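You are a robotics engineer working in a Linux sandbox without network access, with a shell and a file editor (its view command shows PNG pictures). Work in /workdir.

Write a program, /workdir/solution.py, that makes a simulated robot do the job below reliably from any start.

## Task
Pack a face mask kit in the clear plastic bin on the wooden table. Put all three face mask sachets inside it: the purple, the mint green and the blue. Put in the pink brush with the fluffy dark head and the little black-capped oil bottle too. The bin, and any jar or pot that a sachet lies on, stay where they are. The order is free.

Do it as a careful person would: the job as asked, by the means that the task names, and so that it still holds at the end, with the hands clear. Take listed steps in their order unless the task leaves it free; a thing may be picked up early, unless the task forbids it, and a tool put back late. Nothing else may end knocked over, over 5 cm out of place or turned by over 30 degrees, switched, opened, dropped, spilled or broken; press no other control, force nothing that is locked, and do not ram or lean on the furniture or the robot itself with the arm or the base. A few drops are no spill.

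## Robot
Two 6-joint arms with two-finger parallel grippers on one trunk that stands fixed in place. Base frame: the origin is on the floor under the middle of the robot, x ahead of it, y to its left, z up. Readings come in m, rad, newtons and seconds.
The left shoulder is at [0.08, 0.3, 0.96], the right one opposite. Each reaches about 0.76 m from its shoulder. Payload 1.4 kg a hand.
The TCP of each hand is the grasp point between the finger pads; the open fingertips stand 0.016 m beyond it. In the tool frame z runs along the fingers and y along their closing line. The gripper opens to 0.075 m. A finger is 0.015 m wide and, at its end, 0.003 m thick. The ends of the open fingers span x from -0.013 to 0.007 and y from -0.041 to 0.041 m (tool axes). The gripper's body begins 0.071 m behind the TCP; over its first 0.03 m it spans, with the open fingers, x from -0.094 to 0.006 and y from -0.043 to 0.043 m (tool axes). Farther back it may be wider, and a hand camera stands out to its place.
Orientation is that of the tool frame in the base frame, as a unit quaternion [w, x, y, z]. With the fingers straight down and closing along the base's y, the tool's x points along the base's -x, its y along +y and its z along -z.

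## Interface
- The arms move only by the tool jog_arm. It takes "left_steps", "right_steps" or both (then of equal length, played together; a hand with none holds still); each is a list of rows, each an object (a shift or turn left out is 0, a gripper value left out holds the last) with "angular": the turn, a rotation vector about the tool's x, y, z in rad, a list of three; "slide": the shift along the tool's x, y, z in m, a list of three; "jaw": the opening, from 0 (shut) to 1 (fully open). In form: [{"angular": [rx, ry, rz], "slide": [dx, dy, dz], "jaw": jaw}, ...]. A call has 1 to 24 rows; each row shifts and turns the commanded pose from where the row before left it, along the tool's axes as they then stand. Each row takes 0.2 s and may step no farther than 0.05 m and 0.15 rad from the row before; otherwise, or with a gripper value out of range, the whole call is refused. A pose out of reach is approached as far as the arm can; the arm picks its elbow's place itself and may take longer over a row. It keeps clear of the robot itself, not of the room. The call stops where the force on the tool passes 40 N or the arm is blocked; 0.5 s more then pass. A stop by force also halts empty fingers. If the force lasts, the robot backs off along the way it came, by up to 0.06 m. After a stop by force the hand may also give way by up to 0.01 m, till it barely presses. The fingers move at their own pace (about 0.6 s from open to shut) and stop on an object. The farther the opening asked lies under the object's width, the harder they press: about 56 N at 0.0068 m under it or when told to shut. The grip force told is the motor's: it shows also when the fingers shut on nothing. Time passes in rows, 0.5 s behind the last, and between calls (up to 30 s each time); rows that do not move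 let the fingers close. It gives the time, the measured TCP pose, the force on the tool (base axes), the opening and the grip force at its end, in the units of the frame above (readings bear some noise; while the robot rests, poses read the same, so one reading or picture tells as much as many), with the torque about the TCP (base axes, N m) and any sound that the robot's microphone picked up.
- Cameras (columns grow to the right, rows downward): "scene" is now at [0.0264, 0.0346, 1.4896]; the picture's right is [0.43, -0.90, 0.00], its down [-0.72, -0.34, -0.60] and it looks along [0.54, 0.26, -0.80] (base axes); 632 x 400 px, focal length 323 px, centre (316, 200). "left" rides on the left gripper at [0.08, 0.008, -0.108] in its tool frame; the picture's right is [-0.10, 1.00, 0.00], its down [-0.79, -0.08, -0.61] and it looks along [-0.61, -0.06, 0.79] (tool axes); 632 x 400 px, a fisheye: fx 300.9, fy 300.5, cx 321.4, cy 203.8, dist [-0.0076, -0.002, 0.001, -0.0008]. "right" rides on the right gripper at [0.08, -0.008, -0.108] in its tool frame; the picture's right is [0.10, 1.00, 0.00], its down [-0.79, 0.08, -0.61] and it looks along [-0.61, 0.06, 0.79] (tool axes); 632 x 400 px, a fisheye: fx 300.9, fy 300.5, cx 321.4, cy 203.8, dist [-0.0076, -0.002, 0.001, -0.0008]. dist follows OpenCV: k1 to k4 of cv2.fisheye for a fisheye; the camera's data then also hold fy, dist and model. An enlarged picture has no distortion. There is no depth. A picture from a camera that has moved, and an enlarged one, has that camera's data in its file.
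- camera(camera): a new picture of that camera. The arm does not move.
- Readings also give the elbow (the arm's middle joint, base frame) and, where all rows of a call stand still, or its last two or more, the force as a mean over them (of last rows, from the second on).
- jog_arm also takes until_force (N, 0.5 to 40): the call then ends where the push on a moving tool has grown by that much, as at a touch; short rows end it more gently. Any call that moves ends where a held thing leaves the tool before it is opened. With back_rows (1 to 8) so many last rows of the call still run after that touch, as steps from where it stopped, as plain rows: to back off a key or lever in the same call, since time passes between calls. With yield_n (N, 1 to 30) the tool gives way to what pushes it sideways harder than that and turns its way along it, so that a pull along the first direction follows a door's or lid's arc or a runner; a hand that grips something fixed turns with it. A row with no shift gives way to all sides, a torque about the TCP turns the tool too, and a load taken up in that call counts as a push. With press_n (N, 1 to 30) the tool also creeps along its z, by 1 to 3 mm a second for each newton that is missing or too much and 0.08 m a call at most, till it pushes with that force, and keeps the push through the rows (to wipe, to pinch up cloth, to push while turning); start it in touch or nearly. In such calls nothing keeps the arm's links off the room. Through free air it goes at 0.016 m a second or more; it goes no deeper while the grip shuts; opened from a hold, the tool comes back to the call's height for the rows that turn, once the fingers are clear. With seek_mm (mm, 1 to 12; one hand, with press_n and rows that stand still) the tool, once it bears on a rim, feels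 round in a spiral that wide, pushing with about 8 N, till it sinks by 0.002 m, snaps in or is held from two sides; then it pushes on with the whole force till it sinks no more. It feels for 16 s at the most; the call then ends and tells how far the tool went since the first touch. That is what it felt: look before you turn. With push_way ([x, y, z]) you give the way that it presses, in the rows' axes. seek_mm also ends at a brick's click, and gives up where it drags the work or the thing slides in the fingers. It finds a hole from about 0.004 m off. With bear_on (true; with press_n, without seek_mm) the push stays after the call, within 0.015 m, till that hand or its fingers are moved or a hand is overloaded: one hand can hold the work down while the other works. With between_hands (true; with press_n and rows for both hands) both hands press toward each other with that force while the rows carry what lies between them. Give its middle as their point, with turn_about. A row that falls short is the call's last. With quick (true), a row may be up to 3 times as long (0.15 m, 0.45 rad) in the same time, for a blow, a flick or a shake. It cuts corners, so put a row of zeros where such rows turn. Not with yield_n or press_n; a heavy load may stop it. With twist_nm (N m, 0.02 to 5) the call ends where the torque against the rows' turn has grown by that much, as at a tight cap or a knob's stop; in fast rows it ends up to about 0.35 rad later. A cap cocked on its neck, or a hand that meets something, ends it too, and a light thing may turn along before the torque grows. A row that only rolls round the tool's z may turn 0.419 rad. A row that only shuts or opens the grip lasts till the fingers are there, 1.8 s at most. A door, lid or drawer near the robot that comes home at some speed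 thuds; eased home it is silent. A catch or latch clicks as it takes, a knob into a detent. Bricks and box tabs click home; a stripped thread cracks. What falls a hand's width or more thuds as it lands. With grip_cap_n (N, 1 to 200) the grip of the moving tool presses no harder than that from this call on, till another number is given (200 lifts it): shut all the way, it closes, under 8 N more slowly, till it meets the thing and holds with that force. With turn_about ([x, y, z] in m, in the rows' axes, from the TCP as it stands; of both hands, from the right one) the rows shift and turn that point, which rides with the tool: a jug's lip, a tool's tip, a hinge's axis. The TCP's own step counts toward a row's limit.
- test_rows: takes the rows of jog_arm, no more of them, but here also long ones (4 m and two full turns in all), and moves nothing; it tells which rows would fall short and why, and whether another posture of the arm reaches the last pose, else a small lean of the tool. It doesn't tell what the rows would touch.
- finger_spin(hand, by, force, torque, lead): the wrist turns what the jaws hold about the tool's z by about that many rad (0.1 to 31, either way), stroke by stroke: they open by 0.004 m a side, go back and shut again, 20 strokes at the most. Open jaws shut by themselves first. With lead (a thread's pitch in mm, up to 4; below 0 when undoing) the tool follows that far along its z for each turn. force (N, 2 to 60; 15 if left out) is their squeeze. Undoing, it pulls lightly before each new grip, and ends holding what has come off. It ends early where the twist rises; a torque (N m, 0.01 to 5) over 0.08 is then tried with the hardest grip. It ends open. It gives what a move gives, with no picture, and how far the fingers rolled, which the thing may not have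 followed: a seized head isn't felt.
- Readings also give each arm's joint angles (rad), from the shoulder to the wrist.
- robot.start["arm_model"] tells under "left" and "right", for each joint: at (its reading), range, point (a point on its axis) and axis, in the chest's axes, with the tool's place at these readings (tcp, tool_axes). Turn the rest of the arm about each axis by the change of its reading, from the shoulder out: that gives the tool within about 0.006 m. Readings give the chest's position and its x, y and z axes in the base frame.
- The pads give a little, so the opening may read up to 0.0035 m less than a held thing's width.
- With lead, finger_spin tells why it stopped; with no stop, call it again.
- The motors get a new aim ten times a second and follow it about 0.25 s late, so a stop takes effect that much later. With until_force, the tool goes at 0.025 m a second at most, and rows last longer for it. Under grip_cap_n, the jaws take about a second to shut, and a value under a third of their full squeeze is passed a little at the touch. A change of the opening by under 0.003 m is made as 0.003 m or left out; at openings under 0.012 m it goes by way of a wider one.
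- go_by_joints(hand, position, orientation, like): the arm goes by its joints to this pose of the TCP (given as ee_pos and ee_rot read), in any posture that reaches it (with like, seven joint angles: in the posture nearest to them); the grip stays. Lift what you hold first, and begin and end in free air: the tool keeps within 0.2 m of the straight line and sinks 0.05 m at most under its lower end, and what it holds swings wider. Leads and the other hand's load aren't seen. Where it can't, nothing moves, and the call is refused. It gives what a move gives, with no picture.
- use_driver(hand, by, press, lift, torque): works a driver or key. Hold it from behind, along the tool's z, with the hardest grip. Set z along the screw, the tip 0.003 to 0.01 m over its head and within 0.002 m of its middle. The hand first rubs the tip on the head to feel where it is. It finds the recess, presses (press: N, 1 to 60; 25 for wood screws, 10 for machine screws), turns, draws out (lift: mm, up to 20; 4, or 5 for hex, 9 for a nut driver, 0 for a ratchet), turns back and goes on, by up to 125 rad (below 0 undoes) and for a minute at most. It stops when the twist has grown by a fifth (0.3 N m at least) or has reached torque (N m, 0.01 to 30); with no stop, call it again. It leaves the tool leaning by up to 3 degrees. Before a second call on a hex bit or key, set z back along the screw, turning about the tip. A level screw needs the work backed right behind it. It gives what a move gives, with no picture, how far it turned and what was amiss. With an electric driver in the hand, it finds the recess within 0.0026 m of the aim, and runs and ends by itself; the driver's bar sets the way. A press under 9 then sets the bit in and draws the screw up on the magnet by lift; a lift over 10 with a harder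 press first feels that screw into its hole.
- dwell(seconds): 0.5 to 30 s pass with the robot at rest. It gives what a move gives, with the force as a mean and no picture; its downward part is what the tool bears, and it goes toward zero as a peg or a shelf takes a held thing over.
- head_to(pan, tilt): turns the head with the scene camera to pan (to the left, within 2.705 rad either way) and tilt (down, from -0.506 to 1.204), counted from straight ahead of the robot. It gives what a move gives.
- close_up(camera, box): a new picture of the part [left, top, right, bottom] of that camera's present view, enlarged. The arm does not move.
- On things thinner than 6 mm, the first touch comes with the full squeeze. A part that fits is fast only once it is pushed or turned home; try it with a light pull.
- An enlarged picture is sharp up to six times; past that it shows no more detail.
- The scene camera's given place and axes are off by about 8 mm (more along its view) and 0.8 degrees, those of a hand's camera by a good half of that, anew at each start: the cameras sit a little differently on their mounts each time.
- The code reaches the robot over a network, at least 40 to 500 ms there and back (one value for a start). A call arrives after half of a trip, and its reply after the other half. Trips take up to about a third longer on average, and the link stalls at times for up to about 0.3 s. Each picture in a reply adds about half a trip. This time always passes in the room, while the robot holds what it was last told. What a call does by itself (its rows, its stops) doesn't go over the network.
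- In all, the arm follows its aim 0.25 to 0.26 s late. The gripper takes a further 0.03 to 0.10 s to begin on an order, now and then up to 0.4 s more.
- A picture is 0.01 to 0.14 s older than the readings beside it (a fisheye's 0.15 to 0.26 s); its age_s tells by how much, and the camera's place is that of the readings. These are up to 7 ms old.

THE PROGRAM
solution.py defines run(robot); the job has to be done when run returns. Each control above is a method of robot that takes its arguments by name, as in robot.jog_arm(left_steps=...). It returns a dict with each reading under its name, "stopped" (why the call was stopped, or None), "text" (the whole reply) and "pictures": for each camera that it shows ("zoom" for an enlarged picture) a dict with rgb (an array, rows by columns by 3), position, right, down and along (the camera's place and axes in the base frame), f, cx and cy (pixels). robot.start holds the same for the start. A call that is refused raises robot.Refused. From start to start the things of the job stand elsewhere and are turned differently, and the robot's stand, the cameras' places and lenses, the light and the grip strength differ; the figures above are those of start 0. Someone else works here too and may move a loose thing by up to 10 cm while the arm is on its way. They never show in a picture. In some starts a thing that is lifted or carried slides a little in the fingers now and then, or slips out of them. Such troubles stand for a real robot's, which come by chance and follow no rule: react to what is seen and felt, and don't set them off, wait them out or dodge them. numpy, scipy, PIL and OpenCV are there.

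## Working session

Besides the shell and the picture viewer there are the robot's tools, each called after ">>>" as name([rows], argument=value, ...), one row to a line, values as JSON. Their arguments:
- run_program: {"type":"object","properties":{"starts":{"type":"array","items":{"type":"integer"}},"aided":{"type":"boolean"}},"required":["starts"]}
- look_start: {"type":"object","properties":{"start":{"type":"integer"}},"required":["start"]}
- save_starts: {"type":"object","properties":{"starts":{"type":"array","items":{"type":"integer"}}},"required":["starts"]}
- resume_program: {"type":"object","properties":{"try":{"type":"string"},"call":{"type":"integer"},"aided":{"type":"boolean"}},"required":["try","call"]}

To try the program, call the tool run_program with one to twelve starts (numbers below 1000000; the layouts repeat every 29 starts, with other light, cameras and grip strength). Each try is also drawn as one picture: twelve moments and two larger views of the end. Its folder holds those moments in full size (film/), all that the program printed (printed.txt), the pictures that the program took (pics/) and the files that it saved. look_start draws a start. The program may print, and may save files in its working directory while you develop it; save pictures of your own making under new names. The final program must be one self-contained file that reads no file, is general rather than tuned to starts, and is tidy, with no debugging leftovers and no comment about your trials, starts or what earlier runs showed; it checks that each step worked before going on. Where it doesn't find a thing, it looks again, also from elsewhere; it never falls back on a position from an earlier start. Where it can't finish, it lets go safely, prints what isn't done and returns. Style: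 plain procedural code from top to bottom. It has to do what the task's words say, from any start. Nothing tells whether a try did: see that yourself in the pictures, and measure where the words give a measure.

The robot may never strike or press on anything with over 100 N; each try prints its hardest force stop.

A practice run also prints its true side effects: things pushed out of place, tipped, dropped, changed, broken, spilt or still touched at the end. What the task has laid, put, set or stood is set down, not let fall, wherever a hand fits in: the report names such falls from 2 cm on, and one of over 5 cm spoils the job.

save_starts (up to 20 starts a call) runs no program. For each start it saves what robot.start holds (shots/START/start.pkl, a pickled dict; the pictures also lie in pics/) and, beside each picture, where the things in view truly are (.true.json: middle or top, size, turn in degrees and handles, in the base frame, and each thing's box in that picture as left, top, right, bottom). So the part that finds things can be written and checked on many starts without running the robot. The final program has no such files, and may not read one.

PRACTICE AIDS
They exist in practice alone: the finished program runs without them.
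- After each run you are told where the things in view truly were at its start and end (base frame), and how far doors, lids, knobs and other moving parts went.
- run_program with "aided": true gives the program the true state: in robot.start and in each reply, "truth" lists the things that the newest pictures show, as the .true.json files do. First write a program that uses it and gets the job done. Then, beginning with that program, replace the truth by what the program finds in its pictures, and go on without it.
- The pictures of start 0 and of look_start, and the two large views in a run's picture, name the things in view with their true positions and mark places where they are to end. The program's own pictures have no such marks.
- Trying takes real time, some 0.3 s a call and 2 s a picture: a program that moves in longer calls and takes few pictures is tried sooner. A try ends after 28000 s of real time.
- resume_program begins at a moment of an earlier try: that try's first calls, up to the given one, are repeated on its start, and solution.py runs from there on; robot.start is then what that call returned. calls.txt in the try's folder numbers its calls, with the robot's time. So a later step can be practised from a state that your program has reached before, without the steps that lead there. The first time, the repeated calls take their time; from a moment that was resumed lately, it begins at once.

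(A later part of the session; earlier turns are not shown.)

```bash
cd /workdir && cat src/40_see.py
```

```text
# ---------------------------------------------------------------- cameras

# Colours as (log red/green, log blue/green).
TINTS = {"blue": np.array([-0.165, 0.23]), "mint": np.array([-0.18, 0.0]), "purple": np.array([0.125, 0.215])}
GREY = np.array([-0.06, 0.01])
WOOD = np.array([0.07, -0.33])
PINK = np.array([0.34, 0.18])
SACHET_EDGE, SACHET_NORMAL = outline(*SACHET_HALF, 0.012)


def project(cam, points):
    d = points - cam["position"]
    x, y, z = d @ cam["right"], d @ cam["down"], d @ cam["along"]
    if "dist" in cam:
        r = np.hypot(x, y) + 1e-9
        angle = np.arctan2(r, z)
        scale = angle * np.polyval(np.r_[cam["dist"][::-1], 1], angle ** 2) / r
    else:
        scale = 1 / np.maximum(z, 1e-3)
    return np.stack([cam["cx"] + cam["f"] * x * scale, cam["cy"] + cam.get("fy", cam["f"]) * y * scale], -1)


def rays(cam, pixels):
    x = (pixels[..., 0] - cam["cx"]) / cam["f"]
    y = (pixels[..., 1] - cam["cy"]) / cam.get("fy", cam["f"])
    z = np.ones_like(x)
    if "dist" in cam:
        angle = r = np.hypot(x, y) + 1e-9
        for _ in range(4):
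            angle = r / np.polyval(np.r_[cam["dist"][::-1], 1], angle ** 2)
        x, y, z = x * np.sin(angle) / r, y * np.sin(angle) / r, np.cos(angle)
    d = np.stack([x, y, z], -1) @ np.array([cam["right"], cam["down"], cam["along"]])
    return d / np.linalg.norm(d, axis=-1, keepdims=True)


def on_plane(cam, pixels, z):
    d = rays(cam, np.asarray(pixels, float))
    return cam["position"] + d * ((z - cam["position"][2]) / np.minimum(d[..., 2], -1e-3))[..., None]


def read_at(image, pixels):
    flat = pixels.reshape(-1 if pixels.ndim > 2 else 1, pixels.shape[-2], 2).astype(np.float32)
    return cv2.remap(image, flat[..., 0], flat[..., 1], cv2.INTER_LINEAR).reshape(pixels.shape[:-1] + image.shape[2:])


def shifted(cam, shift, turn, about):
    return dict(cam, position=about + shift + turn @ (cam["position"] - about),
                **{axis: turn @ cam[axis] for axis in ("right", "down", "along")})


def remounted(cam, fix):
    """The camera moved by a shift and a turn that are given in its own axes."""
    axes = np.column_stack([cam["right"], cam["down"], cam["along"]])
    return shifted(cam, axes @ fix[:3], rot(axes @ fix[3:]), cam["position"])


def arm_corrected(hand, cam, q, fix):
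    """A hand camera where it really is: fix holds joint offsets, a shift and the mount's error."""
    (p0, p1), (a, b) = chain(hand, np.array([q, q + fix[:6]]))[:2]
    return shifted(remounted(cam, fix[9:]), p1 - p0 + fix[6:9], b @ a.T, p0)


def developed(picture, camera):
    """A picture with its brightness and its colours, freed of the camera's cast."""
    cam = dict(picture)
    logs = np.log(cv2.GaussianBlur(cam["rgb"].astype(np.float32), (0, 0), 1.2) + 1)
    tint = logs[..., [0, 2]] - logs[..., 1:2]
    cam["light"] = np.exp(logs).mean(2)
    if camera not in S["cast"]:
        grey = (np.abs(tint - GREY).max(2) < 0.09) & (cam["light"] > 30)
        if grey.sum() > 8000:
            S["cast"][camera] = np.median(tint[grey], 0) - GREY
    cam["tint"] = (tint - S["cast"].get(camera, 0)).astype(np.float32)
    cam["free"] = np.ones(cam["light"].shape, np.uint8)
    return cam


def aim_head(point):
    d = np.asarray(point) - [0.0, 0.0, 1.49]
    tilt = np.clip(np.arctan2(-d[2], np.hypot(d[0], d[1])), 0.3, 1.15)
    S["robot"].head_to(pan=float(np.arctan2(d[1], d[0])), tilt=float(tilt))
    S["view"] = developed(S["robot"].camera(camera="scene")["pictures"]["scene"], "scene")


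def zoom(point, half, raw=False):
    """An enlarged head picture that reaches half (m) above and below a point."""
    for turned in (False, True):
        view = S["view"]
        height, width = view["light"].shape
        u, v = project(view, np.asarray(point))
        b = max(half * view["f"] / max((point - view["position"]) @ view["along"], 0.2), height / 12)
        a = b * width / height
        if turned or (0.8 * b < u < width - 0.8 * b and 0.8 * b < v < height - 0.8 * b):
            break
        aim_head(point)
    a, b = min(a, width / 2), min(b, height / 2)
    u, v = np.clip(u, a, width - a), np.clip(v, b, height - b)
    box = [int(u - a), int(v - b), int(u + a), int(v + b)]
    cam = developed(S["robot"].close_up(camera="scene", box=box)["pictures"]["zoom"], "scene")
    return cam if raw else remounted(cam, S["head_fix"])


def hand_picture(hand, raw=False):
    """A picture of the hand's camera at rest, with the gripper and the lens's rim masked."""
    S["reading"] = S["robot"].dwell(seconds=0.5)
    cam = developed(S["robot"].camera(camera=hand)["pictures"][hand], hand)
    tcp, axes = chain(hand, joints(hand))[:2]
    spheres = hand_spheres(gap_of(hand))
    for side in (1, -1):
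        finger = spheres[(spheres[:, 3] == 0) & (side * spheres[:, 1] > 0), :3]
        inner = finger * [1, 0, 1] + [0, side * gap_of(hand) / 2, 0]
        pixels = project(cam, tcp + np.vstack([finger, inner]) @ axes.T)
        cv2.fillConvexPoly(cam["free"], cv2.convexHull(pixels.astype(np.int32)), 0)
    body = np.array(list(itertools.product((0.007, -0.1), (-0.05, 0.0, 0.05), (-0.068, -0.1))))
    cv2.fillConvexPoly(cam["free"], cv2.convexHull(project(cam, tcp + body @ axes.T).astype(np.int32)), 0)
    v, u = np.indices(cam["free"].shape)
    cam["free"][rays(cam, np.dstack([u, v])) @ cam["along"] < 0.5] = 0
    cam["free"] = cv2.erode(cam["free"], np.ones((25, 25), np.uint8))
    return cam if raw else arm_corrected(hand, cam, joints(hand), S["arm_fix"][hand])


def blobs(mask, least=20):
    """The pixel lists of a mask's connected parts, the largest first."""
    count, labels, stats, _ = cv2.connectedComponentsWithStats(mask.astype(np.uint8))
    order = sorted(range(1, count), key=lambda i: -stats[i, cv2.CC_STAT_AREA])
    return [np.argwhere(labels == i)[:, ::-1] for i in order[:40] if stats[i, cv2.CC_STAT_AREA] >= least]


def opened(mask, size=3):
    return cv2.morphologyEx(mask.astype(np.uint8), cv2.MORPH_OPEN, np.ones((size, size), np.uint8))


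def in_reach(point):
    return 0.2 < point[0] < 0.95 and min(np.linalg.norm((point - shoulder(hand))[:2]) for hand in SIDE) < 0.85


# ---------------------------------------------------------------- seeing sachets

def colour_map(cam, name):
    """From 0 to 1: how much more a pixel looks like this sachet than like anything else."""
    others = [tint for key, tint in TINTS.items() if key != name] + [GREY, WOOD, (GREY + WOOD) / 2, PINK]
    own = np.linalg.norm(cam["tint"] - TINTS[name], axis=2)
    other = np.min([np.linalg.norm(cam["tint"] - tint, axis=2) for tint in others], 0)
    value = np.clip(0.5 + (other - own) / 0.08, 0, 1) * np.clip((0.25 - own) / 0.05, 0, 1)
    return (value * (cam["light"] > 20)).astype(np.float32)


def sachet_edges(cam, inside, sachet, reach):
    """Look for the sachet's edge across its expected outline: indices, pixels found, normals."""
    expected = project(cam, placed(SACHET_EDGE, *sachet))
    along = project(cam, placed(SACHET_EDGE + 0.002 * SACHET_NORMAL[:, ::-1] * [1, -1], *sachet)) - expected
    along /= np.linalg.norm(along, axis=1, keepdims=True) + 1e-9
    normal = along[:, ::-1] * [1, -1]
    outward = project(cam, placed(SACHET_EDGE + 0.002 * SACHET_NORMAL, *sachet)) - expected
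    normal *= np.sign((normal * outward).sum(1))[:, None]
    steps = np.arange(-reach - 4, reach + 4.1, 0.5)
    across = expected[:, None] + steps[:, None] * normal[:, None]
    colour, within = [np.mean([read_at(image, across + k * along[:, None]) for k in range(-2, 3)], 0)
                      for image in (cam["rgb"].astype(np.float32), inside)]
    slope = np.linalg.norm(cv2.filter2D(colour, -1, np.float32([[-1, -2, -3, -3, -2, 0, 2, 3, 3, 2, 1]])), axis=2)
    leaving = within[:, 1:-15] - within[:, 15:-1]
    rows = np.arange(len(expected))
    j = (slope[:, 8:-8] * np.clip(leaving, 0, 1)).argmax(1)
    good = leaving[rows, j] > 0.35
    j += 8
    for _ in range(3):
        j += np.argmax([slope[rows, j - 1], slope[rows, j], slope[rows, j + 1]], 0) - 1
    a, b, c = slope[rows, j - 1], slope[rows, j], slope[rows, j + 1]
    offset = steps[j] + 0.5 * np.clip(0.5 * (a - c) / np.minimum(a - 2 * b + c, -1e-6), -1, 1)
    found = expected + offset[:, None] * normal
    good &= read_at(cv2.erode(cam["free"], np.ones((9, 9), np.uint8), borderValue=0), found) > 0
    return np.flatnonzero(good), found[good], normal[good]


def edge_misfit(cam, sachet, edges):
    index, found, normal = edges
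    return ((project(cam, placed(SACHET_EDGE[index], *sachet)) - found) * normal).sum(1)


def fit_sachet(cam, name, guess, height_play):
    """Fit the sachet's outline: (x, y, yaw, z), the share of the outline that fits, the edges."""
    inside = colour_map(cam, name)
    pose, play = np.array(guess, float), np.array([0.05, 0.05, 0.5, height_play])
    for reach in (20, 8, 3, 2):
        edges = sachet_edges(cam, inside, pose, reach)
        fit = least_squares(lambda p: np.r_[edge_misfit(cam, p, edges), (p - guess) / play], pose,
                            loss="soft_l1" if reach > 8 else "cauchy", f_scale=max(reach / 4, 0.7),
                            x_scale=[0.01, 0.01, 0.1, min(height_play, 0.01)])
        pose = fit.x
    return pose, (np.abs(fit.fun[:-4]) < 1.5).sum() / len(SACHET_EDGE), edges


def sachet_guesses(cam, name, z):
    """Rough poses of the patches in this sachet's colour, the likeliest first."""
    guesses = []
    mask = cv2.morphologyEx(opened(colour_map(cam, name) * cam["free"] > 0.5), cv2.MORPH_CLOSE, np.ones((5, 5)))
    for pixels in blobs(mask, 60):
        points = on_plane(cam, pixels, z)
        (x, y), (a, b), angle = cv2.minAreaRect(points[:, :2].astype(np.float32))
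        misfit = abs(np.log((max(a, b) + 1e-6) / 0.158)) + abs(np.log((min(a, b) + 1e-6) / 0.115))
        if misfit < 1.2 and in_reach(np.array([x, y, z])):
            guesses.append((misfit, np.array([x, y, np.radians(angle + 90 * (b > a)), z])))
    return [pose for _, pose in sorted(guesses, key=lambda guess: guess[0])]


def find_sachet(name, cam, raw=False):
    """Find a sachet in a wide picture and measure it in an enlarged one: pose, picture, edges."""
    z = np.mean(SACHET_HEIGHTS)
    for rough in sachet_guesses(cam, name, z)[:3]:
        close = zoom(rough[[0, 1, 3]], 0.11, raw)
        for guess in sachet_guesses(close, name, z)[:1]:
            pose, share, edges = fit_sachet(close, name, guess, 0.1)
            if share > 0.6 and TABLE - 0.04 < pose[3] < TABLE + 0.15:
                return pose, close, edges
    return None


# ---------------------------------------------------------------- calibration

def calibrate_head(sightings):
    """Fit the head camera's mount and the sachets' poses to the sachets' known size and heights."""
    start = np.array([pose for pose, _, _ in sightings.values()])
    spread = np.array([0.005, 0.005, 0.008, 0.01, 0.01, 0.01])

    def fit(poses, height_play):
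        def misfit(x):
            now = x[6:].reshape(-1, 4)
            parts = [edge_misfit(remounted(cam, x[:6]), pose, edges)
                     for pose, (_, cam, edges) in zip(now, sightings.values())]
            return np.concatenate(parts + [0.3 * x[:6] / spread, (now[:, 3] - poses[:, 3]) / height_play])
        return least_squares(misfit, np.r_[np.zeros(6), poses.ravel()], loss="soft_l1", f_scale=0.5, x_scale=0.01).x

    poses = fit(start, 1.0)[6:].reshape(-1, 4)
    levels = np.array(SACHET_HEIGHTS + (TABLE + SACHET_THICK / 2,))
    common = min(np.arange(-0.03, 0.03, 0.001),
                 key=lambda dz: np.abs(poses[:, 3:] + dz - levels).min(1).sum() + 0.3 * abs(dz))
    poses[:, 3] = levels[np.abs(poses[:, 3:] + common - levels).argmin(1)]
    x = fit(poses, 1e-5)
    S["head_fix"] = x[:6]
    for name, pose in zip(sightings, x[6:].reshape(-1, 4)):
        S["things"][name] = pose
        if pose[3] > TABLE + 0.02:
            S["things"][name + " support"] = pose[[0, 1, 3]] - 0.003 * UP


def match_sachets(hand, raw):
    """Match the known sachets' outlines in a hand picture whose camera may be degrees off."""
    cam = arm_corrected(hand, raw, joints(hand), S["arm_fix"][hand])
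    tcp = tool(hand)[0]
    sachets = {name: S["things"][name] for name in TINTS if name in S["things"]}
    maps = {name: colour_map(cam, name) * cam["free"] for name in sachets}

    def moved(x):
        return shifted(cam, x[:3], rot(x[3:]), tcp)

    def overlap(x):
        trial = moved(x)
        return sum(read_at(maps[name], project(trial, placed(SACHET_EDGE + d * SACHET_NORMAL, *pose))).sum() * sign
                   for name, pose in sachets.items() for d, sign in ((-0.006, 1), (-0.02, 1), (0.006, -1)))

    turns = np.arange(-0.15, 0.151, 0.015)
    x = max((np.r_[0, 0, 0, a * cam["right"] + b * cam["down"]] for a in turns for b in turns), key=overlap)
    for reach in (12, 6, 3, 2):
        seen = [(pose, sachet_edges(moved(x), maps[name], pose, reach)) for name, pose in sachets.items()]
        seen = [(pose, edges) for pose, edges in seen if len(edges[0]) > 25]
        if not seen:
            break
        x = least_squares(lambda x: np.concatenate([edge_misfit(moved(x), *pair) for pair in seen]
                                                   + [x[:3] / 0.03, x[3:] / 0.15]),
                          x, loss="cauchy", f_scale=max(reach / 4, 0.7), x_scale=[0.01] * 3 + [0.05] * 3).x
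    return seen


def fit_arm(hand):
    """Fit joint offsets, shift and camera mount to all of this arm's views; gives the median misfit."""
    spread = np.array([0.02, 0.03, 0.03, 0.08, 0.04, 0.05] + [0.02] * 3 + [0.003, 0.003, 0.005] + [0.006] * 3)

    def misfit(x):
        parts = [x]
        for raw, q, seen in S["views"][hand]:
            cam = arm_corrected(hand, raw, q, x * spread)
            parts += [edge_misfit(cam, *pair)[::3] for pair in seen]
        return np.concatenate(parts)

    x = least_squares(misfit, S["arm_fix"][hand] / spread, loss="soft_l1", f_scale=2.0, max_nfev=15).x
    fit = least_squares(misfit, x, loss="cauchy", f_scale=1.5, max_nfev=15)
    S["arm_fix"][hand] = fit.x * spread
    return np.median(np.abs(fit.fun[len(spread):]))


def viewing_postures(hand, count, rng):
    """Joint readings, as unlike each other as can be, from which the hand camera sees a sachet."""
    targets = np.array([S["things"][name][[0, 1, 3]] for name in TINTS if name in S["things"]])
    n = 4000
    axes = rot(rng.uniform(-1.3, 1.3, (n, 1)) * UP) @ rot(rng.uniform(1.85, np.pi, (n, 1)) * [0, 1, 0]) \
        @ rot(rng.uniform(-np.pi, np.pi, (n, 1)) * UP)
    look = np.einsum("nij,nj->ni", axes, np.column_stack([np.full(n, -0.28), rng.uniform(-0.4, 0.4, n), np.ones(n)]))
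    look /= np.linalg.norm(look, axis=1, keepdims=True)
    tcp = targets[rng.integers(len(targets), size=n)] - look * rng.uniform(0.23, 0.3, (n, 1)) - axes @ [0.08, 0, -0.108]
    q, margin = solve(hand, tcp, axes)
    spheres = hand_spheres(FULL_GAP)
    lowest = (tcp[:, 2:] + axes[:, 2] @ spheres[:, :3].T - spheres[:, 3]).min(1)
    q = q[(margin > 0.12) & (look[:, 2] < -0.55) & (lowest > SACHET_HEIGHTS[1] + 0.04) & (tcp[:, 2] < 1.08)]
    chosen = []
    for _ in range(min(count, len(q))):
        apart = np.min([np.linalg.norm((q - other) * [1.5, 1.5, 1, 1, 1, 0.5], axis=1)
                        for other in chosen or [q.mean(0)]], 0)
        chosen.append(q[apart.argmax()])
    return chosen


def calibrate_arm(hand):
    """Look at the sachets from many postures until the arm's errors are known."""
    rng = np.random.default_rng(0)
    for count in (8, 5, 5):
        postures = viewing_postures(hand, count, rng)
        while postures:
            nearest = np.argmin([np.abs(q - joints(hand)).max() for q in postures])
            swing(hand, postures.pop(nearest), room=0.04)
            raw = hand_picture(hand, raw=True)
            seen = match_sachets(hand, raw)
            if seen:
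                S["views"][hand].append((raw, joints(hand), seen))
        if len(S["views"][hand]) >= 6 and fit_arm(hand) < 1.2:
            S["calibrated"].add(hand)
            return
    raise Failed(f"the {hand} arm could not be calibrated")


# ---------------------------------------------------------------- seeing the bin

def ridge_maps(cam):
    """Second derivatives of the picture, scaled so that the bin's thin dark lines stand out."""
    red = cam["rgb"][..., 0].astype(np.float32)
    sigma = max(0.9, 0.0016 * cam["f"] / 0.8)
    smooth = cv2.GaussianBlur(red, (0, 0), sigma) / (cv2.GaussianBlur(red, (0, 0), 8 * sigma) + 5)
    return np.dstack([cv2.Sobel(smooth, -1, *order, ksize=3) * sigma ** 2 / 4 for order in ((2, 0), (1, 1), (0, 2))])


def ridge_along(cam, maps, points, direction):
    """From -1 to 1: how much of a dark line runs through the points in a direction."""
    pixels = project(cam, points)
    t = project(cam, points + 0.002 * direction) - pixels
    t /= np.linalg.norm(t, axis=-1, keepdims=True) + 1e-9
    h = read_at(maps, pixels)
    curve = h[..., 0] * t[..., 1] ** 2 - 2 * h[..., 1] * t[..., 0] * t[..., 1] + h[..., 2] * t[..., 0] ** 2
    return np.tanh(curve / 0.03).astype(np.float32)


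def bin_sides(cam, maps, pose):
    """The line strength on each of the rim's and the foot's four sides."""
    strengths = []
    for shape, z in ((BIN_RIM, BIN_TOP - 0.001), (BIN_FOOT, TABLE + 0.0015)):
        points, normals = outline(*shape, 0.004)
        along = placed(normals[:, ::-1] * [1, -1], 0, 0, pose[2], 0)
        value = ridge_along(cam, maps, placed(points, *pose, z), along)
        strengths += [value[(normals == side).all(1)].mean() for side in np.unique(normals, axis=0)]
    return np.array(strengths)


def search_bin(cam, middle, radius, yaws):
    """The best fit of the bin's rim and foot round a place: pose and the strength of its rim."""
    maps, step = ridge_maps(cam), 0.002
    cells = np.arange(-radius - 0.11, radius + 0.11, step)
    grid = np.dstack(np.meshgrid(cells, cells))
    found = []
    for yaw in yaws:
        score = 0
        for (half_x, half_y, corner), z, weight in ((BIN_RIM, BIN_TOP - 0.001, 1), (BIN_FOOT, TABLE + 0.0015, 0.5)):
            points = placed(grid, middle[0], middle[1], yaw, z)
            for axis, (half, length) in enumerate(((half_y, half_x), (half_x, half_y))):
                line = ridge_along(cam, maps, points, heading(yaw + axis * np.pi / 2))
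                size = 2 * int((length - corner) / step) + 1
                line = cv2.blur(cv2.dilate(line, np.ones((1, 2) if axis else (2, 1))), (1, size) if axis else (size, 1))
                a, b = [np.roll(line, sign * round(half / step), axis) for sign in (1, -1)]
                score = score + weight * (a + b + 2 * np.minimum(a, b))
        score[np.hypot(grid[..., 0], grid[..., 1]) > radius] = -9
        best = np.unravel_index(score.argmax(), score.shape)
        found.append((score[best], np.r_[placed(grid[best], middle[0], middle[1], yaw, 0)[:2], yaw]))
    results = []
    for _, pose in sorted(found, key=lambda pair: -pair[0])[:3]:
        fit = minimize(lambda p: -bin_sides(cam, maps, p) @ ([1] * 4 + [0.5] * 4), pose, method="Nelder-Mead",
                       options={"initial_simplex": pose + np.vstack([np.zeros(3), np.diag([0.002, 0.002, 0.02])]),
                                "xatol": 2e-4, "fatol": 1e-3})
        results.append((fit.fun, fit.x))
    pose = min(results, key=lambda pair: pair[0])[1]
    return pose, np.sort(bin_sides(cam, maps, pose)[:4])


def find_bin(cam):
    """Find the bin in a wide picture and measure it in an enlarged one."""
    middle = on_plane(cam, np.array(cam["light"].shape[::-1]) / 2, BIN_TOP)
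    rough = search_bin(cam, middle, 0.36, np.radians(np.arange(0, 180, 3)))[0]
    return measure_bin(rough)


def measure_bin(rough):
    close = zoom(np.r_[rough[:2], TABLE + 0.04], 0.15)
    pose, sides = search_bin(close, rough, 0.03, rough[2] + np.radians(np.arange(-12, 13, 2)))
    return pose if sides[1] > 0.35 else None


# ---------------------------------------------------------------- seeing the brush and the bottle

def relative_light(cam):
    """Brightness against that of the surroundings."""
    small = cv2.resize(np.clip(cam["light"], 0, 255).astype(np.uint8), None, fx=0.25, fy=0.25, interpolation=cv2.INTER_AREA)
    around = cv2.medianBlur(cv2.dilate(small, np.ones((5, 5), np.uint8)), 31)
    return cam["light"] / (cv2.resize(around, cam["light"].shape[::-1]).astype(np.float32) + 1)


def see_brush(cam, rest=TABLE):
    """The brush's middle and its axis towards the head, from its pink handle and dark head."""
    z = rest + 0.0085
    light = relative_light(cam)
    pink = (np.linalg.norm(cam["tint"] - PINK, axis=2) < 0.15) & (cam["tint"][..., 0] > 0.23) & (light > 0.4)
    found = []
    for pixels in blobs(cv2.morphologyEx(opened(pink, 2) * cam["free"], cv2.MORPH_CLOSE, np.ones((5, 5))), 40):
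        points = on_plane(cam, pixels, z)
        middle = points.mean(0)
        axis = np.linalg.svd(points - middle, full_matrices=False)[2][0]
        length = np.ptp((points - middle) @ axis)
        width = np.ptp(np.percentile((points - middle) @ np.cross(UP, axis), [3, 97]))
        if not (0.05 < length < 0.115 and 0.005 < width < 0.028 and in_reach(middle)):
            continue
        for ahead in (axis, -axis):
            joint = middle + ahead * np.percentile((points - middle) @ ahead, 99)
            tuft = project(cam, joint + np.linspace(0.04, 0.07, 8)[:, None] * ahead + 0.007 * UP)
            ferrule = project(cam, joint + np.linspace(0.006, 0.026, 8)[:, None] * ahead + 0.003 * UP)
            dark = ((read_at(light, tuft) < 0.55) & (read_at(cam["tint"], tuft)[:, 0] > 0.05)).mean()
            gold = (read_at(cam["tint"], ferrule)[:, 1] < -0.2).mean()
            if dark > 0.4:
                found.append((dark + 0.5 * gold - 10 * abs(length - 0.092), joint - 0.009 * ahead + 0.0015 * UP, ahead))
    if not found:
        return None
    _, middle, ahead = max(found, key=lambda option: option[0])
    return middle, ahead + 0.065 * UP


def see_caps(cam, z):
    """Middles of the black blobs that have the size of the bottle's cap at this height."""
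    light = relative_light(cam)
    black = (light < 0.47) & (cam["tint"][..., 0] < 0.13) & (np.abs(cam["tint"][..., 1] + 0.05) < 0.27)
    caps = []
    for pixels in blobs(cv2.morphologyEx(opened(black) * cam["free"], cv2.MORPH_CLOSE, np.ones((5, 5))), 40):
        hull = cv2.convexHull(pixels.astype(np.int32))
        moments = cv2.moments(hull)
        middle = on_plane(cam, np.array([moments["m10"], moments["m01"]]) / max(moments["m00"], 1), z)
        ray = middle - cam["position"]
        distance = np.linalg.norm(ray)
        steep = abs(ray[2]) / distance
        side = np.cross(ray, UP) + 1e-6
        axes = [0.01 * v / np.linalg.norm(v) for v in (side, np.cross(side, ray))]
        scale = abs(np.linalg.det(project(cam, middle + np.array(axes)) - project(cam, middle))) / 1e-4
        expected = scale * (np.pi * 0.012 ** 2 * steep + 0.024 * 0.018 * np.sqrt(1 - steep ** 2))
        misfit = abs(np.log(max(moments["m00"], 1) / expected)) + 2 * max(0, 0.85 - len(pixels) / max(moments["m00"], 1))
        if misfit < 0.55 and in_reach(middle):
            caps.append((misfit, middle))
    return [middle for _, middle in sorted(caps, key=lambda cap: cap[0])]


def see_bottle(cam, rest=TABLE):
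    """The middle and axis of the standing bottle: a black cap with a label or glass below it."""
    for cap in see_caps(cam, rest + 0.074):
        body = cap - np.linspace(0.03, 0.065, 12)[:, None, None] * UP + np.linspace(-0.01, 0.01, 5)[:, None] * cam["right"]
        if (read_at(cam["tint"], project(cam, body))[..., 1] > -0.15).mean() > 0.3:
            return cap - (0.074 - BOTTLE_HEIGHT / 2) * UP, UP
    return None
```

```bash
cd /workdir && cat src/50_plan.py src/70_job.py dev/wrap.py
```

```text
# ---------------------------------------------------------------- planning for sachets

PINCH_DEPTH = 0.013      # from the sachet's edge to the TCP
PINCH_GAP = 0.034
RELEASE_GAP = 0.016
FREE_LENGTH = 2 * SACHET_HALF[0] - PINCH_DEPTH


def pinch_axes(skew, sign):
    """Tool axes in the frame (along, across, face) of the sachet's held end."""
    z = heading(skew)
    return np.column_stack([np.cross(sign * UP, z), sign * UP, z])


def hanging(pitch):
    """Points (ahead, up) along a sachet that hangs from a pinch of this pitch."""
    t = (np.arange(8) + 0.5) / 8
    angle = pitch + (np.pi / 2 - pitch) * 0.47 * (1 - (1 - t) ** 3)
    return np.cumsum(np.column_stack([np.cos(angle), -np.sin(angle)]), 0) * FREE_LENGTH / 8


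def pick_path(sachet, end, pitch, grip):
    """Tool poses: above, before the edge, at the pinch, peeling off, lifted."""
    skew, sign, offset = grip
    level = frame(sachet[2] + end)
    axes = frame(sachet[2] + end, pitch) @ pinch_axes(skew, sign)
    pinch = np.array([sachet[0], sachet[1], sachet[3]]) + level @ [PINCH_DEPTH - SACHET_HALF[0], offset, 0.002]
    back = -0.048 * level @ heading(skew / 2)
    lifted = 0.018 * level[:, 0] + (0.025 - hanging(pitch)[-1, 1]) * UP
    tcp = pinch + np.array([back + 0.085 * UP, back, 0 * back, 0.006 * level[:, 0] + 0.05 * UP, lifted])
    return tcp, np.array([axes] * len(tcp))


def lay_path(end, flip, first_pitch, last_pitch, height, grip):
    """Tool poses: over the bin, far end down on the floor, draping (3), drawn out."""
    skew, sign, offset = grip
    x, y, yaw = S["things"]["bin"]
    floor = BIN_FLOOR + SACHET_THICK * (len(S["packed"]) + 0.5)
    tip = hanging(first_pitch)[-1]
    first = np.array([0.074 - tip[0], floor - tip[1]])
    last = np.array([-0.052 + 0.5 * (height - 0.035), floor + height])
    steps = [(first + [-0.01, 0.91 - floor], first_pitch), (first, first_pitch)]
    for t in (1 / 3, 2 / 3, 1.0):
        along = np.array([np.sin(t * np.pi / 2), t])
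        steps.append((first + (last - first) * along, first_pitch + (last_pitch - first_pitch) * t))
    steps.append((last + [-0.006, 0.06], last_pitch))
    held = np.diag([1.0, flip, flip])
    tcp = np.array([[x, y, 0] + frame(yaw + end) @ [u, flip * offset, z] for (u, z), _ in steps])
    return tcp, np.array([frame(yaw + end, pitch) @ held @ pinch_axes(skew, sign) for _, pitch in steps])


def best_lay(hand, grip):
    """The cheapest way to lay a sachet in this grip: its cost and its parameters."""
    ways = list(itertools.product((0, np.pi), (1, -1), np.radians([30, 50]),
                                  np.radians([55, 66, 77]), (0.032, 0.044, 0.056)))
    tcp, axes = map(np.array, zip(*[lay_path(*way, grip) for way in ways]))
    cost = tightness(*rate(hand, tcp, axes, RELEASE_GAP, skip=S["packed"]))
    cost += [1.5 * (flip < 0) + 0.3 * (first < 0.7) + 40 * (height - 0.032) + 0.3 * abs(last - 1.15)
             for _, flip, first, last, height in ways]
    return cost.min(), ways[cost.argmin()]


def plan_sachet(name):
    """The hand, the grip and the way of picking with which a sachet is best taken and laid."""
    sachet = S["things"][name]
    grips = list(itertools.product(np.radians([-45, -30, -15, 0, 15, 30, 45]), (1, -1),
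                                   (-0.03, -0.015, 0.0, 0.015, 0.03)))
    picks = list(itertools.product((0, np.pi), np.radians([13, 19, 25, 31])))
    tcp, axes = map(np.array, zip(*[pick_path(sachet, *pick, grip) for grip in grips for pick in picks]))
    effort = np.array([(skew / 0.7) ** 2 + 0.5 * (offset / 0.03) ** 2 + 1.2 * ((pitch - 0.22) / 0.3) ** 2
                       for skew, _, offset in grips for _, pitch in picks])
    options = []
    for hand in SIDE:
        room, margin = rate(hand, tcp, axes, PINCH_GAP, skip=(name, name + " support"))
        cost = (tightness(room, margin) + effort).reshape(len(grips), -1)
        options += [(row.min(), hand, grip, picks[row.argmin()]) for grip, row in zip(grips, cost)]
    best = (np.inf, None, None, None)
    for cost, hand, grip, pick in sorted(options, key=lambda option: option[0]):
        if cost >= best[0]:
            break
        best = min(best, (cost + best_lay(hand, grip)[0], hand, grip, pick), key=lambda option: option[0])
    return best


# ---------------------------------------------------------------- the job

def holds(hand, least):
    return gap_of(hand) > least and S["reading"][hand + "_grip_force"] > 5


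def pack_sachet(name):
    cost, hand, grip, pick = plan_sachet(name)
    if hand is None:
        raise Failed("no way to take it was found")
    for other in SIDE:
        if other != hand:
            park(other)
    set_gap(hand, PINCH_GAP)
    tcp, axes = pick_path(S["things"][name], *pick, grip)
    swing(hand, solve(hand, tcp[0], axes[0])[0])
    pose, share, _ = fit_sachet(hand_picture(hand), name, S["things"][name], 1e-4)
    straight(hand, tcp[1], axes[1])
    settle(hand, tcp[1], axes[1])
    straight(hand, tcp[2], axes[2], 0.05)
    settle(hand, tcp[2], axes[2])
    set_gap(hand, 0)
    S["robot"].camera(camera=hand)
    del S["things"][name]
    straight(hand, tcp[3:], axes[3:], 0.07)
    note('lifted', gap_of(hand), S["reading"][hand + "_grip_force"], tool(hand)[0])
    S["robot"].camera(camera=hand)
    load = {"name": name, "grip": grip}
    way = best_lay(hand, grip)[1]
    note('way', _fmt(way))
    tcp, axes = lay_path(*way, grip)
    swing(hand, solve(hand, tcp[0], axes[0])[0], load)
    settle(hand, tcp[0], axes[0])
    S["robot"].camera(camera=hand)
    straight(hand, tcp[1], axes[1], 0.07)
    S["robot"].camera(camera=hand)
    straight(hand, tcp[2:5], axes[2:5], 0.06)
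    settle(hand, tcp[4], axes[4], 0.003)
    S["robot"].camera(camera=hand)
    set_gap(hand, RELEASE_GAP)
    straight(hand, tcp[5], axes[5], 0.05)
    S["packed"].append(name)
    straight(hand, tcp[0] - 0.04 * UP, axes[0])
    park(hand)
    measure_bin(S["things"]["bin"])


def top_grip(yaw, lean, sign):
    z = heading(yaw) * np.sin(lean) - UP * np.cos(lean)
    y = sign * heading(yaw + np.pi / 2)
    return np.column_stack([np.cross(y, z), y, z])


def pack_solid(name):
    middle, axis = S["things"][name]
    x, y, yaw = S["things"]["bin"]
    rest = 0.018
    best = (np.inf,)
    for hand in SIDE:
        if name == "brush":
            a = np.arctan2(axis[1], axis[0])
            ways = [(a, lean, sign, yaw + end, np.array([x, y, 0]) + 0.026 * side * heading(yaw + np.pi / 2))
                    for lean in np.radians([-30, -15, 0, 15, 30]) for sign in (1, -1) for end in (0, np.pi) for side in (1, -1)]
            grasp = np.r_[middle[:2], TABLE + 0.017]
            gap = 0.045
        else:
            ways = [(a, lean, sign, yaw + b, np.array([x, y, 0]) - 0.026 * S["side"] * heading(yaw + np.pi / 2))
                    for a in np.radians(np.arange(-90, 91, 30)) for lean in np.radians([0, 15, 30]) for sign in (1, -1) for b in (0, np.pi)]
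            grasp = np.r_[middle[:2], TABLE + 0.04]
            gap = 0.06
        paths = []
        for a, lean, sign, b, spot in ways:
            down = spot + (grasp[2] + rest + 0.002) * UP
            high = TABLE + 0.125 + grasp[2] - TABLE
            paths.append((np.array([np.r_[grasp[:2], high], grasp, np.r_[down[:2], high], down]),
                          np.array([top_grip(a, lean, sign)] * 2 + [top_grip(b, lean, sign)] * 2)))
        tcp, axes = map(np.array, zip(*paths))
        cost = tightness(*rate(hand, tcp[:, :2], axes[:, :2], gap, (name,), True)) \
            + tightness(*rate(hand, tcp[:, 2:], axes[:, 2:], gap - 0.015, (name,), True)) + [abs(w[1]) for w in ways]
        i = cost.argmin()
        if cost[i] < best[0]:
            best = (cost[i], hand, tcp[i], axes[i], ways[i])
    note(name, _fmt(best))
    _, hand, tcp, axes, way = best
    S["side"] = np.sign((way[4][:2] - [x, y]) @ heading(yaw + np.pi / 2)[:2])
    set_gap(hand, gap)
    swing(hand, solve(hand, tcp[0], axes[0])[0])
    settle(hand, tcp[0], axes[0])
    (see_brush if name == "brush" else see_bottle)(hand_picture(hand))
    straight(hand, tcp[1] + 0.02 * UP, axes[1], 0.08)
    settle(hand, tcp[1] + 0.02 * UP, axes[1])
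    S["robot"].camera(camera=hand)
    straight(hand, tcp[1], axes[1], 0.05)
    settle(hand, tcp[1], axes[1])
    set_gap(hand, 0)
    note('gripped', gap_of(hand))
    del S["things"][name]
    straight(hand, tcp[0], axes[0], 0.08)
    S["robot"].camera(camera=hand)
    points = np.array([[0, 0, 0.04]]) if name == "bottle" else (np.outer([-0.09, 0, 0.09], axis) - 0.02 * UP) @ axes[0]
    swing(hand, solve(hand, tcp[2], axes[2])[0], {"name": name, "points": points})
    settle(hand, tcp[2], axes[2])
    S["robot"].camera(camera=hand)
    straight(hand, tcp[3] + 0.015 * UP, axes[3], 0.07)
    settle(hand, tcp[3] + 0.015 * UP, axes[3])
    straight(hand, tcp[3], axes[3], 0.04)
    note('down', gap_of(hand), tool(hand)[0], S["reading"][hand + "_contact_force"])
    set_gap(hand, gap - 0.015)
    straight(hand, tcp[2], axes[2], 0.07)
    park(hand)
    measure_bin(S["things"]["bin"])


def run(robot):
    S.clear()
    S.update(robot=robot, reading=robot.start, things={}, packed=[], cast={}, head_fix=np.zeros(6), calibrated=set(),
             arm_fix={hand: np.zeros(15) for hand in SIDE}, views={hand: [] for hand in SIDE})
    for hand in SIDE:
        tcp, axes = tool(hand)
        straight(hand, tcp + 0.09 * UP, axes, 0.2)
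        park(hand)
    aim_head([0.52, 0.12, TABLE])
    calibrate_head({name: find_sachet(name, S["view"], raw=True) for name in TINTS})
    note('things', _fmt(S["things"]))
    middle = np.mean([S["things"][name][:2] for name in TINTS], 0)
    wide = zoom(np.r_[middle[0] - 0.1, middle[1], TABLE], 0.28)
    S["things"]["bin"] = find_bin(wide)
    for name, see in (("brush", see_brush), ("bottle", see_bottle)):
        rough = see(wide)
        S["things"][name] = see(zoom(rough[0], 0.12))
    for hand in ("right", "left"):
        calibrate_arm(hand)
        park(hand)
    for name in list(TINTS) + ["brush", "bottle"]:
        try:
            (pack_sachet if name in TINTS else pack_solid)(name)
        except Failed as failure:
            note('FAILED', name, failure)
            for hand in SIDE:
                S["robot"].camera(camera=hand)
            for hand in SIDE:
                set_gap(hand, FULL_GAP)
                tcp, axes = tool(hand)
                if tcp[2] < 0.95:
                    straight(hand, tcp + 0.07 * UP, axes)
                park(hand)
            zoom(np.r_[middle[0] - 0.1, middle[1], TABLE], 0.28)


# ---- development only: log calls and truth
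import pickle as _pickle, time as _time, traceback as _tb
_LOG=[]
_out=open('log.txt','w')
def note(*a):
    _out.write(' '.join((np.array2string(v,precision=4,suppress_small=True,max_line_width=400) if isinstance(v,np.ndarray) else f'{v:.4g}' if isinstance(v,float) else str(v)) for v in a)+'\n'); _out.flush()
class _Spy:
    def __init__(s,r): s._r=r; s.start=r.start; s.Refused=r.Refused; s.n=0; s.last={}
    def __getattr__(s,k):
        f=getattr(s._r,k)
        def g(**kw):
            r=f(**kw); s.n+=1
            st=[fr.name for fr in _tb.extract_stack()[:-1]]; st=st[st.index('run')+1:] if 'run' in st else st
            _LOG.append((s.n,k,'>'.join(st[-5:]),{a:b for a,b in r.items() if a not in('pictures','text')}))
            ex=[l for l in r['text'].split('\n') if not l.startswith(('left_','right_','clock','chest','head','left joints','right joints','taken')) and 'times; it has' not in l]
            if ex or r['stopped']: note(f'#{s.n}',k,'>'.join(st[-4:]),r.get('clock'),r['stopped'],ex)
            return r
        return g
def _trace(name,show=lambda a,r:r):
    f=globals().get(name)
    if f is None: return
    def g(*a,**k):
        r=f(*a,**k); note(f'#{S["robot"].n}',name,[v for v in a if isinstance(v,str)],np.array2string(np.array(r),precision=4,suppress_small=True) if isinstance(r,(float,np.ndarray)) else _fmt(show(a,r))); return r
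    globals()[name]=g
def _fmt(v):
    if isinstance(v,(tuple,list)): return '('+', '.join(map(_fmt,v))+')'
    if isinstance(v,dict): return '{'+', '.join(f'{k}:{_fmt(x)}' for k,x in v.items() if k not in('points',))+'}'
    if isinstance(v,np.ndarray): return np.array2string(v,precision=4,suppress_small=True,max_line_width=400) if v.size<20 else '[..]'
    return f'{v:.4g}' if isinstance(v,float) else str(v)
_trace('fit_arm',lambda a,r:(r,))
_trace('fit_sachet',lambda a,r:r[:2])
for _n in ('search_bin','see_brush','see_bottle','plan_sachet','plan_solid','best_set_down','sachet_in_bin','measure_held','see_loose_sachet','brush_in_bin','bottle_in_bin'): _trace(_n)
_run=run
def run(robot):
    spy=_Spy(robot); t=_time.process_time()
    try: _run(spy)
    except Exception: note(_tb.format_exc()); raise
    finally:
        note('cpu',_time.process_time()-t,'fix',_fmt(S.get('arm_fix')),_fmt(S.get('head_fix')))
        _pickle.dump((robot.start.get('truth'),_LOG,{k:v for k,v in S.items() if k in('arm_fix','head_fix','things','cast','packed')}),open('log.pkl','wb'))
```

```bash
cd /workdir && cat t10.py t8.py dev/layouts.py mont.py summ.py; ls runs; ls runs/006_start1 runs/006_start1/pics | head -60
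```

```text
import glob,time,sys,pickle
for f in sorted(glob.glob('src/*.py')): exec(open(f).read())
np.set_printoptions(precision=4,suppress=True)
for run in ('006_start1','006_start2','006_start6'):
    log=pickle.load(open(f'runs/{run}/log.pkl','rb'))
    S.update(things={},packed=[],cast={},arm_fix={h:np.zeros(15) for h in SIDE},views={h:[] for h in SIDE})
    v=developed(log[1][1]['pictures']['scene'],'scene'); Z=[developed(log[i][1]['pictures']['zoom'],'scene') for i in range(2,8)]
    print([len(sachet_guesses(v,n,0.87)) for n in TINTS]); sg={}
    for n,c in zip(('purple','mint','blue'),Z):
        p,sh,e=fit_sachet(c,n,sachet_guesses(c,n,0.877)[0],0.1); sg[n]=(p,c,e); print(n,p,sh)
    calibrate_head(sg); print(S['things']['blue'],S['head_fix'])
    Z=[remounted(c,S['head_fix']) for c in Z]; v=remounted(v,S['head_fix'])
    t=time.time(); print(search_bin(v,[0.5,0.1],0.36,np.radians(np.arange(0,180,3))),time.time()-t)
    b=[t for t in log[1][1]['truth'] if 'bin' in t['name']][0]
    print(search_bin(Z[3],b['centre'],0.03,np.radians(b['yaw']+90+np.arange(-11,13,2))),b['centre'],np.radians(b['yaw']+90))
    print(see_brush(Z[4]),see_bottle(Z[5]),'wide',see_brush(v),see_bottle(v),[t['centre'] for t in log[1][1]['truth'] if 'brush' in t['name'] or 'bottle' in t['name']])
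    print([len(viewing_postures(h,8,np.random.default_rng(0))) for h in SIDE])
import glob,time,sys
for f in sorted(glob.glob('src/*.py')): exec(open(f).read())
exec(open('dev/layouts.py').read())
for s in range(29):
    S.update(things=layout(s),packed=[],arm_fix={h:np.zeros(15) for h in SIDE}); o=f'{s:2d}'; t=time.time()
    for n in('blue','mint','purple'):
        c,h,g,p=plan_sachet(n)
        if h is None: o+=f' | {n} NONE'
        else:
            lc,w=best_lay(h,g); o+=f' | {h[0]} {c-lc:.1f}+{lc:.1f} sk{np.degrees(g[0]):.0f} s{g[1]} o{g[2]*1e3:.0f} p{np.degrees(p[1]):.0f} f{w[1]} {np.degrees(w[2]):.0f}>{np.degrees(w[3]):.0f} h{w[4]*1e3:.0f}'
        S['packed'].append(n); del S['things'][n]
    print(o,'%.1fs'%(time.time()-t),flush=True)
import json,numpy as np
def layout(s):
    T={}
    for c in ['scene','left','right']:
        for t in json.load(open(f'/workdir/shots/{s}/pics/000_{c}.true.json'))['things']: T[(t['name'],tuple(t['centre']))]=t
    return from_truth(list(T.values()))
def from_truth(T):
    th={}
    P=min([t['centre'] for t in T if 'sachet' in t['name']],key=lambda c:c[1])
    for n,o in(('purple',(0,0,0.856)),('blue',(-0.08,0.46,0.856)),('mint',(0.1,0.41,0.898))):
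        th[n]=np.array([P[0]+o[0],P[1]+o[1],0,o[2]]); th[n+' support']=np.array([P[0]+o[0],P[1]+o[1],o[2]-0.003])
    for t in T:
        c=t['centre']; a=np.radians(t.get('yaw',0))
        if 'bin' in t['name']: th['bin']=np.array([c[0],c[1],a+np.pi/2])
        if 'brush' in t['name']: th['brush']=(np.array([c[0],c[1],0.81]),np.array([np.cos(a),np.sin(a),0.07]))
        if 'bottle' in t['name']: th['bottle']=(np.array([c[0],c[1],0.8415]),np.array([0,0,1.]))
    return th
import sys,numpy as np,cv2
# usage: mont.py out cols gain files...
out,cols,g=sys.argv[1],int(sys.argv[2]),float(sys.argv[3]); ims=[cv2.imread(f) for f in sys.argv[4:]]
H=max(i.shape[0] for i in ims);W=max(i.shape[1] for i in ims)
rows=-(-len(ims)//cols); M=np.zeros((rows*H,cols*W,3),np.uint8)
for k,(i,f) in enumerate(zip(ims,sys.argv[4:])):
    i=np.clip(i*g,0,255).astype(np.uint8); cv2.putText(i,f.split('/')[-1][:-4],(4,14),0,0.45,(0,255,255),1)
    M[k//cols*H:k//cols*H+i.shape[0],k%cols*W:k%cols*W+i.shape[1]]=i
cv2.imwrite(out,M)
import json,pickle,glob,sys
import numpy as np
names=set()
for s in range(32):
    things={}
    d=pickle.load(open(f'shots/{s}/start.pkl','rb'))
    for c in ['scene','left','right']:
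        for t in json.load(open(f'shots/{s}/pics/000_{c}.true.json'))['things']:
            things[(t['name'],tuple(t['centre']))]=t; names.add(t['name'])
    o=f"{s:2d} f{d['pictures']['scene']['f']:.0f} L{d['left_ee_pos'][0]:.2f},{d['left_ee_pos'][1]:.2f},{d['left_ee_pos'][2]:.2f} R{d['right_ee_pos'][0]:.2f},{d['right_ee_pos'][2]:.2f}"
    for k in sorted(things):
        t=things[k]
        if t['name'] in('lid','clay mask jar','face cream jar','cotton bud pot'): continue
        o+=f" | {t['name'].split()[-1][:3]} {t['centre'][0]:.2f},{t['centre'][1]:.2f}"+(f",{t['centre'][2]:.3f}" if 'sach' in t['name'] else '')+(f" y{t['yaw']:.0f}" if t['yaw']!=-90 else '')
    print(o)
print(names)
003_start0
004_start0
005_start35
005_start6
006_start1
006_start2
006_start6
runs/006_start1:
calls.txt
film
film.png
log.pkl
pics
printed.txt
solution.py

runs/006_start1/pics:
000_left.json
000_left.png
000_right.json
000_right.png
000_scene.json
000_scene.png
007_scene.json
007_scene.png
008_zoom.json
008_zoom.png
009_zoom.json
009_zoom.png
010_zoom.json
010_zoom.png
011_zoom.json
011_zoom.png
012_zoom.json
012_zoom.png
013_zoom.json
013_zoom.png
017_right.json
017_right.png
020_right.json
020_right.png
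024_right.json
024_right.png
028_right.json
028_right.png
031_right.json
031_right.png
035_right.json
035_right.png
039_right.json
039_right.png
042_right.json
042_right.png
046_right.json
046_right.png
050_right.json
050_right.png
053_right.json
053_right.png
057_right.json
057_right.png
060_right.json
060_right.png
064_right.json
064_right.png
069_left.json
069_left.png
```

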